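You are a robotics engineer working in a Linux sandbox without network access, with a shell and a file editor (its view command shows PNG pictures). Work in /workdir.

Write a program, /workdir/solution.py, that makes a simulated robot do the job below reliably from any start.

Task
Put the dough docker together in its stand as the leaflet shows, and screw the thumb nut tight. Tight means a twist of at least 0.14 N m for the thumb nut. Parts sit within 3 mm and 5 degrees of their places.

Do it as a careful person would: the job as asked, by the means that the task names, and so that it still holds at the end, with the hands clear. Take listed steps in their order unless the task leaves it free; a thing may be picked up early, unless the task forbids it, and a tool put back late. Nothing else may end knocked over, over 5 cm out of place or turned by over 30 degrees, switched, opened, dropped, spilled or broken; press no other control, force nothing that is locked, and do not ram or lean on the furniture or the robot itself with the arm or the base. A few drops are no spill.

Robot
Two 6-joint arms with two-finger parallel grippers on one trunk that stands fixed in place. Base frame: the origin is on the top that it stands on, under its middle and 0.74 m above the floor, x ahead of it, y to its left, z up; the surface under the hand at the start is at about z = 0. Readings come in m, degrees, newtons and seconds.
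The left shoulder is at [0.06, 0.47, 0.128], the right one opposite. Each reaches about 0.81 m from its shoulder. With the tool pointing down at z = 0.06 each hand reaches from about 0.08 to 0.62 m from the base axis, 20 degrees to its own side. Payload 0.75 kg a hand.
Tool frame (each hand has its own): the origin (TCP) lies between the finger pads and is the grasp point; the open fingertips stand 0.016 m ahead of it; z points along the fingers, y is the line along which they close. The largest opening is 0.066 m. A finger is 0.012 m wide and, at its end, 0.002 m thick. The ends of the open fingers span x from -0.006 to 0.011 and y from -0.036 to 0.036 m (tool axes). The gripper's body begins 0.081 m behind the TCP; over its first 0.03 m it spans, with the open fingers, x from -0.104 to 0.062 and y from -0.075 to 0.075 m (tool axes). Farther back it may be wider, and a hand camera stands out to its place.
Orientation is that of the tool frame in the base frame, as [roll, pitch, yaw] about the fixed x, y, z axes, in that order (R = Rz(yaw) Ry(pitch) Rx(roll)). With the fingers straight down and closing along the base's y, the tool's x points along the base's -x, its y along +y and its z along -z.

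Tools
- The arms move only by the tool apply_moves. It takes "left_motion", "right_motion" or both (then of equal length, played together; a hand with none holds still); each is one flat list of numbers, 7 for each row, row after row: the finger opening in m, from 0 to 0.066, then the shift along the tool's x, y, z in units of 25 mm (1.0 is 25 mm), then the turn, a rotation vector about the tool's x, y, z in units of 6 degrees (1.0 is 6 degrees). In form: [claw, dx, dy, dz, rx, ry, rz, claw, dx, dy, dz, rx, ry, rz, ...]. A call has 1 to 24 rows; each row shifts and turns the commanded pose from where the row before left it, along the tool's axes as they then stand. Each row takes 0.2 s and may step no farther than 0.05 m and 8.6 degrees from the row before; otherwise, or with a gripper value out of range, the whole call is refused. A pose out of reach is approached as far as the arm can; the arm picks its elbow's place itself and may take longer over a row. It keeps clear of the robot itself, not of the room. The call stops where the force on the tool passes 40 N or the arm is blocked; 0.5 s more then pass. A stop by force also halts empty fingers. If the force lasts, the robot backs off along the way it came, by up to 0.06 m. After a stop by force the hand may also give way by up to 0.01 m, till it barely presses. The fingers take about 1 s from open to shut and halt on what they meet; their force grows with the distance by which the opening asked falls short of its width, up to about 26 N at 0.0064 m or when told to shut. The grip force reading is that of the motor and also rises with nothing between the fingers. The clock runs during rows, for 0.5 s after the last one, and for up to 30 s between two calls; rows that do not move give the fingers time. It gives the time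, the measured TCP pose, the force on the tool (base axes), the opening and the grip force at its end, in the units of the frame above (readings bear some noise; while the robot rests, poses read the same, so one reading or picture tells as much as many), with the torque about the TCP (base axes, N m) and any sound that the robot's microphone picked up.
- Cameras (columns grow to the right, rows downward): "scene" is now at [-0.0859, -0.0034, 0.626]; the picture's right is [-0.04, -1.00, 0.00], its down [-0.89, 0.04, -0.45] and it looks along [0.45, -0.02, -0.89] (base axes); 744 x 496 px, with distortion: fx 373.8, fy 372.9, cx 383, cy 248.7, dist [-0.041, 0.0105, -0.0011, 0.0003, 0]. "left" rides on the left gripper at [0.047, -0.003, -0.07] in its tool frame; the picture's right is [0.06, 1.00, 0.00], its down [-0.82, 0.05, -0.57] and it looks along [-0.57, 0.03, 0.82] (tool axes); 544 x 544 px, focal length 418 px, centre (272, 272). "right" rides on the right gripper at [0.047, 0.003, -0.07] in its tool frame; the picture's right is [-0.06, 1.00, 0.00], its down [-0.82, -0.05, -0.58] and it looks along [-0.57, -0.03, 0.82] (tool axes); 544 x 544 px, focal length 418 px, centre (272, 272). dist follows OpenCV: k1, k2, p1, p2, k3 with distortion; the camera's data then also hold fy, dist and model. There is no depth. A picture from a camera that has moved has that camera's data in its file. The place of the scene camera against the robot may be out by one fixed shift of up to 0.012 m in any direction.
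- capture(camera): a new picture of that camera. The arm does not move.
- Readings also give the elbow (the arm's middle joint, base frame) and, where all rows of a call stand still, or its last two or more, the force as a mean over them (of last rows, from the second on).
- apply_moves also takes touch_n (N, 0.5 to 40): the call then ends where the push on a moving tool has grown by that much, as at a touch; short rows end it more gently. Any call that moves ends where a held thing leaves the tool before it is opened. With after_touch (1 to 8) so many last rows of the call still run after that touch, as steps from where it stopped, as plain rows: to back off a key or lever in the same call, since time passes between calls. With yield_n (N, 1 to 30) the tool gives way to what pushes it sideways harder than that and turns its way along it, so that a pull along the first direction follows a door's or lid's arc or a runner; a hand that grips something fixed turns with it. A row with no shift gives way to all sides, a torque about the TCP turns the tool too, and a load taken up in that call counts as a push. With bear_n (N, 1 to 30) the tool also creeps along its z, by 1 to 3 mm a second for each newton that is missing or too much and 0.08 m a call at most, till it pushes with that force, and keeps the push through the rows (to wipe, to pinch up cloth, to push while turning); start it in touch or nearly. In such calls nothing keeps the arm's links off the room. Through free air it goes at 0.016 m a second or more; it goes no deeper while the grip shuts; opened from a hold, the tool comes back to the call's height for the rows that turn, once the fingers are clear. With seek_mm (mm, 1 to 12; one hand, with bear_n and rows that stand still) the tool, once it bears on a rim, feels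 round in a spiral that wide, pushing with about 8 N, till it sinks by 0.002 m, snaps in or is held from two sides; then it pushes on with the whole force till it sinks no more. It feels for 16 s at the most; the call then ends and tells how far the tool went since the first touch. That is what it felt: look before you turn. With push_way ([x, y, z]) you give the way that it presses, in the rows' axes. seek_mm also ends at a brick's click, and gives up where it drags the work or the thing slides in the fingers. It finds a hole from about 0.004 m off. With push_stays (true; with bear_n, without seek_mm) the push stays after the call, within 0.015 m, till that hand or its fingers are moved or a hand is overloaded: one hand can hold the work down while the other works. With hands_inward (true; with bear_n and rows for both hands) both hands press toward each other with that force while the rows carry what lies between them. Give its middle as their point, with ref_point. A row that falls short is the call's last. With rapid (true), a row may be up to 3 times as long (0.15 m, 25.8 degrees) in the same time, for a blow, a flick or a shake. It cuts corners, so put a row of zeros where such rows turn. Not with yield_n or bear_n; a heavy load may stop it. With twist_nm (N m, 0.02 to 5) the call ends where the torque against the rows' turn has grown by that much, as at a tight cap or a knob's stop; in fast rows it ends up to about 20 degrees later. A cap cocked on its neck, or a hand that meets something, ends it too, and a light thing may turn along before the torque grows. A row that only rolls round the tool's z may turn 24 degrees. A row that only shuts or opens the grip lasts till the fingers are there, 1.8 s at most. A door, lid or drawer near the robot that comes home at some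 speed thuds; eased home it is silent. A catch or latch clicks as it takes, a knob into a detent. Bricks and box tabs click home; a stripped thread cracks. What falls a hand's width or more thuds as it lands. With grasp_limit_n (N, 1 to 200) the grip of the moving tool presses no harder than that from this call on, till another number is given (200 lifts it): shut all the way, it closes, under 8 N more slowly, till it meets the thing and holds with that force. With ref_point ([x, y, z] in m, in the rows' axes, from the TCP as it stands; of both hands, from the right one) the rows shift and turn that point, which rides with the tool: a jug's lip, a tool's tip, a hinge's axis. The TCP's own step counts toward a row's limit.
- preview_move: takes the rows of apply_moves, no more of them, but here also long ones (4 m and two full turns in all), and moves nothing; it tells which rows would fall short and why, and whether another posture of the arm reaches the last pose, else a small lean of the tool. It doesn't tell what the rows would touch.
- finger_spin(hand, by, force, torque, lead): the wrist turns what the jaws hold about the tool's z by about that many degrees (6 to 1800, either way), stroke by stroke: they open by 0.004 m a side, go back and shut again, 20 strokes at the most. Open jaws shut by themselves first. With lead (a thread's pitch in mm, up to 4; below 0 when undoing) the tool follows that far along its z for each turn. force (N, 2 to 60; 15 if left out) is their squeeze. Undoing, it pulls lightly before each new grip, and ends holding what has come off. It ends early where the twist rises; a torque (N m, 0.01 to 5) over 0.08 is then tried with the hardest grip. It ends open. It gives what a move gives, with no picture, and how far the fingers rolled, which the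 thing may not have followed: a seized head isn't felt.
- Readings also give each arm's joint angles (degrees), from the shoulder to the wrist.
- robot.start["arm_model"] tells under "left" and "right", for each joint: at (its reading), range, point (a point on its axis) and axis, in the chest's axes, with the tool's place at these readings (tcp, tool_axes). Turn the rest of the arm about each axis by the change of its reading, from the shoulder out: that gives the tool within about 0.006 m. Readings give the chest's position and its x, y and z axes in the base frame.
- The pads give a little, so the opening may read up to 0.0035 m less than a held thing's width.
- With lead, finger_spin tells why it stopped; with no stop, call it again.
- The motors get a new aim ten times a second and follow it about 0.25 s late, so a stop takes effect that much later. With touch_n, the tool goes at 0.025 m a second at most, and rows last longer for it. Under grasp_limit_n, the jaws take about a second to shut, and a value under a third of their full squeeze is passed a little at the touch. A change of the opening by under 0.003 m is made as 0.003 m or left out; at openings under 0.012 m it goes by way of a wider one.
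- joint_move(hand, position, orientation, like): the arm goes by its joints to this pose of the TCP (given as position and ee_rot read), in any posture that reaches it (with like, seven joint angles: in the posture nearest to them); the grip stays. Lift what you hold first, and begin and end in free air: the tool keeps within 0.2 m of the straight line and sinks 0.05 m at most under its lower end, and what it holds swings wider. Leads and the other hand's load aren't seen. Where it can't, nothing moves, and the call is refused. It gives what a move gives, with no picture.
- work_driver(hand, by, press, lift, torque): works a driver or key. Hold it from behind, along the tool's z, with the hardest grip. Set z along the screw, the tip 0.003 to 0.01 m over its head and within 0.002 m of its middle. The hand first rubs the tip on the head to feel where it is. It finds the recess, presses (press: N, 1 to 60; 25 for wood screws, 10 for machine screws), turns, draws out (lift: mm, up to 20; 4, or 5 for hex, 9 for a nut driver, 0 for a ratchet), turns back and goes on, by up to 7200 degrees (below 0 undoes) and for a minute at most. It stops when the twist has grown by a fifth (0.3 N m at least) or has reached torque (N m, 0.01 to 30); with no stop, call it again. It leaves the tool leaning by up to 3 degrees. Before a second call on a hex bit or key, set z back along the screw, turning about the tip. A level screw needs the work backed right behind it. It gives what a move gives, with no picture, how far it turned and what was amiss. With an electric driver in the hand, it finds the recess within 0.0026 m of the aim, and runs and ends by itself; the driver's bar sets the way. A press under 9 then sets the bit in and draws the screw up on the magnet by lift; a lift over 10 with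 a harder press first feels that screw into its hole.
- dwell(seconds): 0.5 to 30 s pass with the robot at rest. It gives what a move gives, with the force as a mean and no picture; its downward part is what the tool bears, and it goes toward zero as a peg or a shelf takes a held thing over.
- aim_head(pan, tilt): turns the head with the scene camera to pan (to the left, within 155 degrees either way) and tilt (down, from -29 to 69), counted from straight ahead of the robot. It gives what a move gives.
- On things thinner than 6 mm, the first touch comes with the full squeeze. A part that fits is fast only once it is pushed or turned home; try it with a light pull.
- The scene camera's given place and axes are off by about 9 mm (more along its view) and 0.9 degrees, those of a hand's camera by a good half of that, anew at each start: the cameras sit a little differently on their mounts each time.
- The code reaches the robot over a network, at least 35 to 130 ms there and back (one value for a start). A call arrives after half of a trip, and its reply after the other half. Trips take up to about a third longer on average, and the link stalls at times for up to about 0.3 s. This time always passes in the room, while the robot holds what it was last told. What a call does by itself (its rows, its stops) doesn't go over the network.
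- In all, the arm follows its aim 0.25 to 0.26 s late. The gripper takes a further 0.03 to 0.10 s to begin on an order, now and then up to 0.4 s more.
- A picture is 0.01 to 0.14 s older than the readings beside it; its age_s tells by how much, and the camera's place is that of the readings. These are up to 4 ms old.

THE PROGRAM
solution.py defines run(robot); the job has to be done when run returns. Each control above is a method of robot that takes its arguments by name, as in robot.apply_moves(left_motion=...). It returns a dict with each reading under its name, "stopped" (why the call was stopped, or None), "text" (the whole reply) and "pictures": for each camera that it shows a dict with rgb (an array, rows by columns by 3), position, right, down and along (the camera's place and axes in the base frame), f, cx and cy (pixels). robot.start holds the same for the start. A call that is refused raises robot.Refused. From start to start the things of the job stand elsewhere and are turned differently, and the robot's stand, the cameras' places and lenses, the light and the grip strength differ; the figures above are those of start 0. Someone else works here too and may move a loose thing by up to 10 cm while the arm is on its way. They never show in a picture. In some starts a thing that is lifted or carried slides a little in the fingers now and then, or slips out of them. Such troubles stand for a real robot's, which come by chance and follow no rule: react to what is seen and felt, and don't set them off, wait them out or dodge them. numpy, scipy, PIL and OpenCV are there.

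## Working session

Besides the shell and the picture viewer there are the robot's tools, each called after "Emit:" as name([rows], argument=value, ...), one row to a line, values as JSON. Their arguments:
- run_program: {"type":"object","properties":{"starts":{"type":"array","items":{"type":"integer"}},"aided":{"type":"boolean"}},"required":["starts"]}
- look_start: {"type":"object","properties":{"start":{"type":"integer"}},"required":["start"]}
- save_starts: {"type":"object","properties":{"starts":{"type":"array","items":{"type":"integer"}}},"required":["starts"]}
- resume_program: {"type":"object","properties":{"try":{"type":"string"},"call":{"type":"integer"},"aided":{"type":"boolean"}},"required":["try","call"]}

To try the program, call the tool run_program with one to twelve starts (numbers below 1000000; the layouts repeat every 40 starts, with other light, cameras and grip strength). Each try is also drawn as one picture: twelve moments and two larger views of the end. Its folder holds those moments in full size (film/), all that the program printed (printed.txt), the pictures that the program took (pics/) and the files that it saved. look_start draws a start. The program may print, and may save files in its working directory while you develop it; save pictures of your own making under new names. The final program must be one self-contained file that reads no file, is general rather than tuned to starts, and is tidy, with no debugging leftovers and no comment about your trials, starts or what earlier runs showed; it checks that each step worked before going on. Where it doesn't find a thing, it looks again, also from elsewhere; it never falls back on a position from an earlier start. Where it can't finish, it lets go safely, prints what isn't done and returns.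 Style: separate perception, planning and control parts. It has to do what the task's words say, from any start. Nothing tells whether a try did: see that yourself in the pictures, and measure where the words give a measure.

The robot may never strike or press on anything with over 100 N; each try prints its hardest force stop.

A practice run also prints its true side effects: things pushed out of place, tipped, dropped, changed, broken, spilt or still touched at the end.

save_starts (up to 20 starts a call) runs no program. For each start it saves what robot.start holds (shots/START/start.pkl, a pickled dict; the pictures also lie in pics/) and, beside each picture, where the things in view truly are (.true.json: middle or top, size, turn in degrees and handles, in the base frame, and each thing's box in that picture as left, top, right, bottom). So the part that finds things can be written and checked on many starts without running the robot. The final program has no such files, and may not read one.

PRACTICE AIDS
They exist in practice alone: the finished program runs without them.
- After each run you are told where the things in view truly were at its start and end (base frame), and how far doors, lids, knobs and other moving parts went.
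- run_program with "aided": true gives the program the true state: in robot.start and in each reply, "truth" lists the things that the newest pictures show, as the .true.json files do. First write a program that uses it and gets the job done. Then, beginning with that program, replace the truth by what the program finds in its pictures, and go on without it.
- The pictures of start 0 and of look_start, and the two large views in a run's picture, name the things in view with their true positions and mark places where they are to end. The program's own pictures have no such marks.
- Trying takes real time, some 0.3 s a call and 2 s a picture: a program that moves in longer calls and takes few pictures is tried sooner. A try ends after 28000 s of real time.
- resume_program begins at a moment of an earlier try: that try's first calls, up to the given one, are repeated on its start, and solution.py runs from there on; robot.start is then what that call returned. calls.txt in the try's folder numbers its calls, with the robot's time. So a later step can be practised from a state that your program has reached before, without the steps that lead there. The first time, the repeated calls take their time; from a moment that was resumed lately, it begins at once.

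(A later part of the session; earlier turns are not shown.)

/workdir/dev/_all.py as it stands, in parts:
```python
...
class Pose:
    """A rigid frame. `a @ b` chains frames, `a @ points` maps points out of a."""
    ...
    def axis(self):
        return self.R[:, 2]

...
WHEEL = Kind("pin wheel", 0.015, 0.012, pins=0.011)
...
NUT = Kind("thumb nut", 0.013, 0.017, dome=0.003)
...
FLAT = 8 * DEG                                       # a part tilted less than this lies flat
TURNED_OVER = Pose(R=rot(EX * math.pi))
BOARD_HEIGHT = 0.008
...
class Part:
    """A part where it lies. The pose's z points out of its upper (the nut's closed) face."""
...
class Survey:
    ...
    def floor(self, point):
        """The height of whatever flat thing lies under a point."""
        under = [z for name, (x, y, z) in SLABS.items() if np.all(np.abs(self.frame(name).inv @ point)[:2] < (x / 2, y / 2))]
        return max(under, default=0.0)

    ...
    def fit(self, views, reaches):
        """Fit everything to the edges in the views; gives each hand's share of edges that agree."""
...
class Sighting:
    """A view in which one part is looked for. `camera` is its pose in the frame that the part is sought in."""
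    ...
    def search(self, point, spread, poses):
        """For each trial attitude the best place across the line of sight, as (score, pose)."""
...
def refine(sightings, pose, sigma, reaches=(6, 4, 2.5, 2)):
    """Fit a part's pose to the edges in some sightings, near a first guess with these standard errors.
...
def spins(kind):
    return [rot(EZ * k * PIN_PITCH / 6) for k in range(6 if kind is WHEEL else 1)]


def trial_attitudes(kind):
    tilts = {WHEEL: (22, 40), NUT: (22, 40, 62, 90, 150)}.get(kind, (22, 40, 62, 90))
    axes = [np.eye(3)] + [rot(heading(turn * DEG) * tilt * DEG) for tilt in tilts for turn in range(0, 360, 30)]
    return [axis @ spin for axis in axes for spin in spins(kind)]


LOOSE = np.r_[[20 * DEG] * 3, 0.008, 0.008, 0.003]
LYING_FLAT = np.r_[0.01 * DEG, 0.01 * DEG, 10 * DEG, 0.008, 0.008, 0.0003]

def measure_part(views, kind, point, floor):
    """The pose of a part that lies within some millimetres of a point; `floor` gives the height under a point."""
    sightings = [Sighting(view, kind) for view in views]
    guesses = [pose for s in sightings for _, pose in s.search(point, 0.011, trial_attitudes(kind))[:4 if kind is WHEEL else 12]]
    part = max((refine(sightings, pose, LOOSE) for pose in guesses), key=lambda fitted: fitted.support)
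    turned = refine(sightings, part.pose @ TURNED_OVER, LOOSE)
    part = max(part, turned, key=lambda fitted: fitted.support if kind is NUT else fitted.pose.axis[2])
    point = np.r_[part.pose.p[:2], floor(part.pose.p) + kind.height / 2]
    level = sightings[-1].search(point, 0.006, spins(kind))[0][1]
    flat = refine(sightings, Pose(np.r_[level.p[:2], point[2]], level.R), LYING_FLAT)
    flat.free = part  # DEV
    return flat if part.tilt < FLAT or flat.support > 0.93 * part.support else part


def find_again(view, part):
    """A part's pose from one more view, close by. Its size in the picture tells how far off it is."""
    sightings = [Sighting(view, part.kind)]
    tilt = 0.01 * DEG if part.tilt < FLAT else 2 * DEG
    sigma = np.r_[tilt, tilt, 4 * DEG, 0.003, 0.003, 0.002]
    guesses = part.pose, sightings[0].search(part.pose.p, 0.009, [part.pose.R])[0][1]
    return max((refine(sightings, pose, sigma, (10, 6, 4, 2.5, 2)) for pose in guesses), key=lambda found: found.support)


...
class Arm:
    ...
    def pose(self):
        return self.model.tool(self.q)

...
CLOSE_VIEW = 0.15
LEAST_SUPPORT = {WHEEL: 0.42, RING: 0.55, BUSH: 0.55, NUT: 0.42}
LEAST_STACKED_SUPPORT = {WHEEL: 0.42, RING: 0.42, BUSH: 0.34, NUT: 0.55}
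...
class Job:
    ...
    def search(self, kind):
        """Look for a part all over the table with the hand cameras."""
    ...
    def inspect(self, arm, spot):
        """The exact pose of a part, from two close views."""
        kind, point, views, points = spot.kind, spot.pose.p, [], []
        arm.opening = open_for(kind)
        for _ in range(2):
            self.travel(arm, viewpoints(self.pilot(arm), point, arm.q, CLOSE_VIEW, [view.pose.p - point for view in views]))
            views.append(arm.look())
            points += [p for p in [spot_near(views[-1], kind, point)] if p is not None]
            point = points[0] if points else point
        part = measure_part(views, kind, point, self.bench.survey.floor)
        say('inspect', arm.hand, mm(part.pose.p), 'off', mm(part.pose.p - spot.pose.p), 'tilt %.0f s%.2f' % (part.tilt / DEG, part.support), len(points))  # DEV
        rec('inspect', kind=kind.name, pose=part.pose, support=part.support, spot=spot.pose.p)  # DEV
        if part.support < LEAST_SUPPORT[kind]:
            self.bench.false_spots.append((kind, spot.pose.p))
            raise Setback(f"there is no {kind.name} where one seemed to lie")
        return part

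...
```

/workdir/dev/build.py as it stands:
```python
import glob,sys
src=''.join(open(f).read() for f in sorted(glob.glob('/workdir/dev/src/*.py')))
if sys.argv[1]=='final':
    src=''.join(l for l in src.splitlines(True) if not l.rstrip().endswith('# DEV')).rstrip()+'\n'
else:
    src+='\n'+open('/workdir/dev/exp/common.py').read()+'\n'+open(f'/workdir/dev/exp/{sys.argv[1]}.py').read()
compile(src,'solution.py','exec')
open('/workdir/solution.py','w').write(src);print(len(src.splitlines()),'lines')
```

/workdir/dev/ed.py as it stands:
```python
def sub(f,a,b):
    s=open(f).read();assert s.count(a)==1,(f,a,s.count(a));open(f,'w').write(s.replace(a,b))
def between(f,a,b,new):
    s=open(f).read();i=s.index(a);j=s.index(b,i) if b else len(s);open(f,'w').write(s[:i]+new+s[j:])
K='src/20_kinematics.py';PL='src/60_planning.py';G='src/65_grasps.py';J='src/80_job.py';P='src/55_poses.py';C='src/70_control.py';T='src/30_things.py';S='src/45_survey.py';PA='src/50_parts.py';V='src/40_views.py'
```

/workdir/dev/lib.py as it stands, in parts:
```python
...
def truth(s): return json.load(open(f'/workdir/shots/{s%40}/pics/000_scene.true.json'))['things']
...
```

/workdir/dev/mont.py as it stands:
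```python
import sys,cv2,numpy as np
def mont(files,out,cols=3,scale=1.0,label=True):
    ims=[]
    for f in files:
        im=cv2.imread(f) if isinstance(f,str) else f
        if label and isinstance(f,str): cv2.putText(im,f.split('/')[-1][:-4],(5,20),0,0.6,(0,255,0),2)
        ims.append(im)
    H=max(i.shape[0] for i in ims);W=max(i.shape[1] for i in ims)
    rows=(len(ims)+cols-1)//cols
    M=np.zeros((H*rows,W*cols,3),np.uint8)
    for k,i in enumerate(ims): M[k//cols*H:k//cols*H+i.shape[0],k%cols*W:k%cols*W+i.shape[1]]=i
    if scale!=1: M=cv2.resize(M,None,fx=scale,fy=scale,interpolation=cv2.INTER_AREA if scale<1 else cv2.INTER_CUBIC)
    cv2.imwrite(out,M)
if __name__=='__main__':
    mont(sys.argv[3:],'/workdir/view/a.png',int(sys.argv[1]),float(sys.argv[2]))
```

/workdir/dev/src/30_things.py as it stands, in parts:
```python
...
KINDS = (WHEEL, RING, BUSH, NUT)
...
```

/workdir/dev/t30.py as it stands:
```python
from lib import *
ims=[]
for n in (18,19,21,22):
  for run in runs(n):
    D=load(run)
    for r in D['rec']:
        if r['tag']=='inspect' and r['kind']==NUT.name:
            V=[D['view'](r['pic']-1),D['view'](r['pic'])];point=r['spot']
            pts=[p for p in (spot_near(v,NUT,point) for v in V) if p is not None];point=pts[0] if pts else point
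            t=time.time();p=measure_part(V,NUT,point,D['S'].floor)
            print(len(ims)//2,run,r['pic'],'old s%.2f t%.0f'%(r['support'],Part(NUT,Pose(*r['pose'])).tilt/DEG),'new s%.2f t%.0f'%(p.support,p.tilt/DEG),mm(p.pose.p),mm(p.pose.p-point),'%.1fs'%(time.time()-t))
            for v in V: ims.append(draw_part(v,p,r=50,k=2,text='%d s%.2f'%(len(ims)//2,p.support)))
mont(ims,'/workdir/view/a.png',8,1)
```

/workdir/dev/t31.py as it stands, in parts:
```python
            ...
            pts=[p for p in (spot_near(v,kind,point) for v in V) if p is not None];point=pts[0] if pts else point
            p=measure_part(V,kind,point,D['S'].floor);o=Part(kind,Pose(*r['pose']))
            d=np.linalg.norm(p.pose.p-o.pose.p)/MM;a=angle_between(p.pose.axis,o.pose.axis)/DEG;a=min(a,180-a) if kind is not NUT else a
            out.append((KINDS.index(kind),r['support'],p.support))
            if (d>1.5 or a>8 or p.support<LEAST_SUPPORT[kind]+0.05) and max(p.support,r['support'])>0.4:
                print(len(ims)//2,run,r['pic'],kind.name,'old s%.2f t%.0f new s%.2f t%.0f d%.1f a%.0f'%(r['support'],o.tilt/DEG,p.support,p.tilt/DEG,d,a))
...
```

```bash
cd /workdir/dev; python3 - <<'E'
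from lib import *
t=sorted((round(x['tilt']),x['name'][:3]) for s in range(40) for x in truth(s) if any(k.name==x['name'] for k in KINDS) and x['tilt']>1);print(' '.join('%d%s'%x for x in t))
E
sed -n 60,205p src/45_survey.py; cat src/30_things.py
```

```text
19end 19end 19end 20end 20end 20end 20pin 21end 21end 22end 22pin 22pin 22pin 23end 23end 23pin 23pin 23thu 24pin 24pin 25end 25end 25pin 25spa 25thu 25thu 26end 26pin 26pin 27end 27pin 27pin 27pin 27thu 28end 29thu 29thu 29thu 30end 30thu 30thu 31end 31end 31end 31end 31thu 32end 33spa 33thu 34spa 34spa 34spa 34spa 35spa 35spa 35spa 35spa 36spa 36spa 36spa 36spa 36spa 36spa 37spa 37spa 37spa 37spa 37spa 37spa 37spa 37spa 39spa 40spa 41spa 41spa 41spa 41spa 41spa 42spa 42spa 42spa 43spa 43spa 44spa 44spa 44spa 44spa 45spa 45spa 52spa 90spa 90spa 90spa 90spa 90spa 90spa 90spa 90thu 90thu
    for name, mask in masks.items():
        rows, columns = np.nonzero(cv2.erode(mask.astype(np.uint8), np.ones((5, 5))))
        spots = view.on_level(np.c_[columns, rows], BOARD_HEIGHT)
        spots = spots[(np.abs(spots[:, 0] - 0.15) < 0.3) & (np.abs(spots[:, 1]) < 0.45)]
        if len(spots) < 500:
            return None
        x, y = np.median(spots[:, :2], axis=0)
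        places[name], _ = search_body(view, name, x + 0.024 * span, y + 0.024 * span, np.arange(-21, 22, 3) * DEG)
    x, y = (places["blue"][:2] + places["yellow"][:2]) / 2
    places["stand"], stand_score = search_body(view, "stand", x + np.arange(-0.06, 0.12, 0.006),
                                               y + np.arange(-0.05, 0.05, 0.008), np.arange(-15, 16, 3) * DEG)
    places["leaflet"], _ = search_body(view, "leaflet", places["stand"][0] + np.arange(0.07, 0.2, 0.008),
                                       y + np.arange(-0.17, 0.17, 0.01), np.arange(-12, 13, 2) * DEG)
    return places if stand_score > 0.3 else None


def find_mount(views):
    """The camera's shift on its mount, from where the open fingers show in its pictures."""
    view = views[0]
    image = np.min([tinted(v, "fingers") for v in views], axis=0)
    steps = np.arange(-14, 14.1, 2) * MM
    shifts = np.array(list(itertools.product(steps, steps, steps[::2])))
    frames = [CAMERA_MOUNT[view.camera].shifted(shift).inv for shift in shifts]
    return shifts[outline_contrast(view, image, frames, fingers_outline(view.gap), 6, 40).argmax()]


class Survey:
    """The true poses of all cameras and the places of the fixtures, fitted together."""

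    SCENE_SIGMA = np.r_[[0.9 * DEG] * 3, [9 * MM] * 3]

    def __init__(self, places):
        self.arms = {hand: ArmModel(hand) for hand in HANDS}
        self.scene_error = np.zeros(6)
        self.places = places
        self.last_seen = {}

    def frame(self, name):
        return flat_pose(*self.places[name])

    def floor(self, point):
        """The height of whatever flat thing lies under a point."""
        under = [z for name, (x, y, z) in SLABS.items() if np.all(np.abs(self.frame(name).inv @ point)[:2] < (x / 2, y / 2))]
        return max(under, default=0.0)

    def locate(self, view):
        """Give a view its true camera pose."""
        if view.camera == "scene":
            view.pose = view.given.nudged(self.scene_error)
        else:
            arm = self.arms[view.camera]
            view.mount, view.pose = arm.mount, arm.tool(view.q) @ arm.mount
        return view

    def _pack(self):
        return np.concatenate([self.arms[h].errors for h in HANDS] + [self.scene_error]
                              + [self.places[b] for b in BODIES])

    def _unpack(self, x):
        size = len(ArmModel.SIGMA)
        self.arms = {hand: ArmModel(hand, x[k * size:(k + 1) * size]) for k, hand in enumerate(HANDS)}
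        self.scene_error = x[2 * size:2 * size + 6]
        self.places = dict(zip(BODIES, x[2 * size + 6:].reshape(-1, 3)))

    def _in_camera(self, view, name):
        return view.mount.inv if name == "fingers" else view.pose.inv @ self.frame(name)

    def _match(self, view, name, reach):
        """Outline points of a body, the edges found for them and their normals."""
        frame = self._in_camera(view, name)
        points, tangents = fingers_outline(view.gap) if name == "fingers" else body_outline(name, frame.inv.p)
        px, normals = edge_normals(view, frame, points, tangents)
        keep = view.in_frame(px) if name == "fingers" else view.sees(px, 5) & ((frame @ points)[:, 2] > 0.03)
        if keep.sum() < 8:
            return None
        found, strength = find_edges(tinted(view, name), px[keep], normals[keep], reach)
        strong = strength > max(4, 0.4 * np.percentile(strength, 70))
        return view, name, points[keep][strong], found[strong], normals[keep][strong]

    def fit(self, views, reaches):
        """Fit everything to the edges in the views; gives each hand's share of edges that agree."""
        sigma = np.r_[ArmModel.SIGMA, ArmModel.SIGMA, self.SCENE_SIGMA, np.tile([0.05, 0.05, 0.2], len(BODIES))]
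        x = self._pack()
        mean = np.where(np.arange(len(x)) < len(x) - 3 * len(BODIES), 0, x)

        def residuals(trial):
            self._unpack(trial)
            for view in views:
                self.locate(view)
            return np.concatenate([np.sum((v.pixels(self._in_camera(v, name) @ points) - found) * normals, 1)
                                   for v, name, points, found, normals in matches])

        for reach in reaches:
            matches = []
            for view in map(self.locate, views):
                names = BODIES if view.camera == "scene" else BODIES[:3] + ("fingers",)
                limits = {name: min(reach, 10) if name == "fingers" or view.camera == "scene" else reach for name in names}
                matches += filter(None, (self._match(view, name, limits[name]) for name in names))
            for _ in range(2):
                x = least_squares_step(residuals, x, sigma / 2, mean, scale=max(0.6, reach / 5))
            errors = residuals(x)
        cameras = np.concatenate([[view.camera] * len(points) for view, _, points, _, _ in matches])
        self.last = [(m[0], m[1], e) for m, e in zip(matches, np.split(errors, np.cumsum([len(m[2]) for m in matches])))]  # DEV
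        return {hand: np.mean(np.abs(errors[cameras == hand]) < 1.5) for hand in HANDS if hand in cameras}

    def calibrate(self, views):
        for hand in HANDS:
            errors = np.zeros(len(ArmModel.SIGMA))
            errors[9:12] = find_mount([v for v in views if v.camera == hand])
            self.arms[hand] = ArmModel(hand, errors)
        return self.fit(views, (50, 40, 25, 15, 8, 5, 3, 3))

    def _fit_body(self, view, name, place):
        """A fixture's place from one view alone, and how many of its edges agree with that."""
        kept, agreeing = self.places[name], 0
        for reach in (10, 5, 3, 2):
            self.places[name] = place
            match = self._match(view, name, reach)
            if match is None:
                break
            points, found, normals = match[2:]

            def residuals(trial):
                return np.sum((view.project(flat_pose(*trial) @ points) - found) * normals, 1)

            for _ in range(2):
                place = least_squares_step(residuals, place, (0.01, 0.01, 0.05), place, scale=max(0.6, reach / 5))
            agreeing = np.sum(np.abs(residuals(place)) < 1)
        self.places[name] = kept
        return place, agreeing

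    def track(self, view):
        """Let the fixtures' places follow whatever has moved since the last scene picture."""
        for name in BODIES:
            before, usual = self.last_seen.setdefault(name, self._fit_body(view, name, self.places[name]))
            place, agreeing = self._fit_body(view, name, before)
            if agreeing < 0.5 * usual:
                steps = np.arange(-0.112, 0.113, 0.008)
                rough, _ = search_body(view, name, before[0] + steps, before[1] + steps, before[2] + np.arange(-16, 17, 4) * DEG)
                place, agreeing = self._fit_body(view, name, rough)
            if agreeing > 0.6 * usual and np.linalg.norm((place - before) * (1, 1, 0.1)) > 0.002:
                say('fixture moved', name, (place - before).round(4), agreeing, usual)  # DEV
                self.places[name] = self.places[name] + place - before
                self.last_seen[name] = place, usual


# =============================================================================
# The things of the job
# =============================================================================

class Kind:
    """A sort of part: a round body about its z axis, perhaps with pins round it or a dome on top."""

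    def __init__(self, name, hub, height, pins=0.0, dome=0.0):
        self.name, self.hub, self.height, self.radius = name, hub, height, hub + pins
        top = height / 2
        cap = [(0.6 * hub, top - 0.33 * dome)] if dome else []
        self.profile = np.array([(0, -top), (hub, -top), (hub, top - dome)] + cap + [(0, top)])


WHEEL = Kind("pin wheel", 0.015, 0.012, pins=0.011)
RING = Kind("spacer ring", 0.0105, 0.010)
BUSH = Kind("end bush", 0.016, 0.009)
NUT = Kind("thumb nut", 0.013, 0.017, dome=0.003)
KINDS = (WHEEL, RING, BUSH, NUT)
LEAFLET_ORDER = (BUSH,) + (WHEEL, RING) * 4 + (WHEEL, BUSH, NUT)
PIN_PITCH = 30 * DEG
THREAD_LENGTH = 0.008                                # how far the nut sinks from resting on the axle to its seat
TIGHT = 0.14                                         # N m
BORE_RADIUS = 0.0044
FLAT = 8 * DEG                                       # a part tilted less than this lies flat
TURNED_OVER = Pose(R=rot(EX * math.pi))

BOARD_HEIGHT = 0.008
SLABS = {"blue": (0.27, 0.19, BOARD_HEIGHT), "yellow": (0.27, 0.15, BOARD_HEIGHT), "stand": (0.09, 0.22, 0.008)}
LEAFLET_WIDTH, LEAFLET_RUN, LEAFLET_HEIGHT, LEAFLET_DEPTH = 0.42, 0.1, 0.265, 0.2
# In the stand's frame:
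AXLE_TIP = np.array([0.0, 0.07, 0.155])
AXLE_RADIUS, TIP_RADIUS = 0.004, 0.0031
SHOULDER_HEIGHT = 0.026                              # where the first part comes to lie
STAND_BOXES = (((-0.018, 0.008, 0), (0.018, 0.092, 0.022)),             # socket
               ((-0.011, 0.018, 0), (0.011, 0.028, 0.097)),             # the frame's upright
               ((-0.013, -0.114, 0.072), (0.013, 0.028, 0.099)),        # handle
               ((-0.021, -0.084, 0), (0.021, -0.056, 0.089)))           # its rest


class Part:
    """A part where it lies. The pose's z points out of its upper (the nut's closed) face."""

    def __init__(self, kind, pose, support=0.0):
        self.kind, self.pose, self.support = kind, pose, support

    @property
    def tilt(self):
        return angle_between(self.pose.axis, EZ)
```

```bash
cd /workdir/dev; python3 - <<'E'
from ed import *
between(P,'def measure_part','def find_again','''def lying_flat(sightings, point):
    """The best fit near a point for a part that lies flat on the table or on a board."""
    kind, fits = sightings[0].kind, []
    for height in (kind.height / 2, BOARD_HEIGHT + kind.height / 2):
        eye = sightings[-1].camera.p
        guess = sightings[-1].search(eye + (point - eye) * (height - eye[2]) / (point[2] - eye[2]), 0.006, spins(kind))[0][1]
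        fits.append(refine(sightings, Pose(np.r_[guess.p[:2], height], guess.R), LYING_FLAT))
    return max(fits, key=lambda fit: fit.support)


def measure_part(views, kind, point):
    """The pose of a part that lies within some millimetres of a point."""
    sightings = [Sighting(view, kind) for view in views]
    guesses = [pose for s in sightings for _, pose in s.search(point, 0.011, trial_attitudes(kind))[:4 if kind is WHEEL else 12]]
    part = max((refine(sightings, pose, LOOSE) for pose in guesses), key=lambda fit: fit.support)
    turned = refine(sightings, part.pose @ TURNED_OVER, LOOSE)
    part = max(part, turned, key=lambda fit: fit.support if kind is NUT else fit.pose.axis[2])
    flat = lying_flat(sightings, part.pose.p)
    return flat if flat.support > (0.8 if part.tilt < 2 * FLAT else 0.93) * part.support else part


''')
between(S,'    def floor(self','    def locate','')
sub(J,', point, self.bench.survey.floor)',', point)')
sub(J,'''        if part.support < LEAST_SUPPORT[kind]:
            self.bench.false''','''        if part.support < LEAST_FIRST_SUPPORT:
            self.bench.false''')
sub(J,'LEAST_SUPPORT = {','LEAST_FIRST_SUPPORT = 0.4\nLEAST_SUPPORT = {')
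E
sed -i "s/,D\['S'\].floor)/)/" t30.py t31.py; sed -i 's/LEAST_SUPPORT\[kind\]+0.05/0.5/; s/max(p.support,r\[.support.\])>0.4/max(p.support,r["support"])>0.33/' t31.py; timeout 575 python3 t31.py
```

```text
0 019_start40 63 pin wheel old s0.62 t0 new s0.78 t1 d3.2 a1
1 019_start50 41 spacer ring old s0.43 t38 new s0.28 t64 d17.4 a63
2 019_start75 40 spacer ring old s0.59 t39 new s0.45 t39 d0.0 a0
3 019_start75 53 pin wheel old s0.49 t0 new s0.46 t0 d0.0 a0
4 019_start75 82 spacer ring old s0.68 t0 new s0.84 t2 d4.3 a2
5 021_start93 31 thumb nut old s0.57 t25 new s0.54 t87 d3.4 a110
6 021_start104 21 thumb nut old s0.52 t27 new s0.68 t27 d1.3 a52
7 021_start105 21 spacer ring old s0.87 t39 new s0.86 t39 d1.6 a0
8 021_start105 31 end bush old s0.62 t0 new s0.84 t0 d1.7 a0
9 021_start111 36 end bush old s0.56 t26 new s0.77 t20 d0.6 a20
10 022_start88 21 spacer ring old s0.34 t80 new s0.30 t90 d14.2 a10
pin wheel 131 [0.52 0.56 0.63 0.74]
spacer ring 102 [0.68 0.73 0.84 0.86]
end bush 43 [0.62 0.73 0.79 0.81]
thumb nut 14 [0.52 0.54 0.63 0.68]
```

```bash
cd /workdir/dev; python3 - <<'E'
from ed import *
sub(P,'''    return flat if flat.support > (0.8 if part.tilt < 2 * FLAT else 0.93) * part.support else part
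''','''    if part.tilt < FLAT or flat.support > (0.8 if part.tilt < 2 * FLAT else 0.93) * part.support:
        return Part(kind, flat.pose, max(flat.support, part.support))
    return part
''')
E
python3 t30.py | awk '{print $1,$5,$6,$8,$9}' | tr '\n' ';'; python3 build.py dev
```

```text
0 s0.68 t0 s0.67 t0;1 s0.71 t0 s0.68 t0;2 s0.86 t23 s0.85 t23;3 s0.79 t0 s0.76 t0;4 s0.73 t0 s0.64 t0;5 s0.72 t0 s0.71 t0;6 s0.84 t0 s0.82 t0;7 s0.53 t0 s0.61 t0;8 s0.62 t27 s0.62 t29;9 s0.83 t29 s0.82 t29;10 s0.57 t25 s0.54 t87;11 s0.60 t89 s0.59 t89;12 s0.52 t27 s0.68 t27;13 s0.32 t89 s0.31 t89;14 s0.64 t0 s0.76 t0;15 s0.69 t89 s0.68 t89;16 s0.86 t23 s0.84 t23;17 s0.86 t0 s0.83 t0;18 s0.84 t29 s0.82 t29;19 s0.78 t31 s0.76 t31;2127 lines
```

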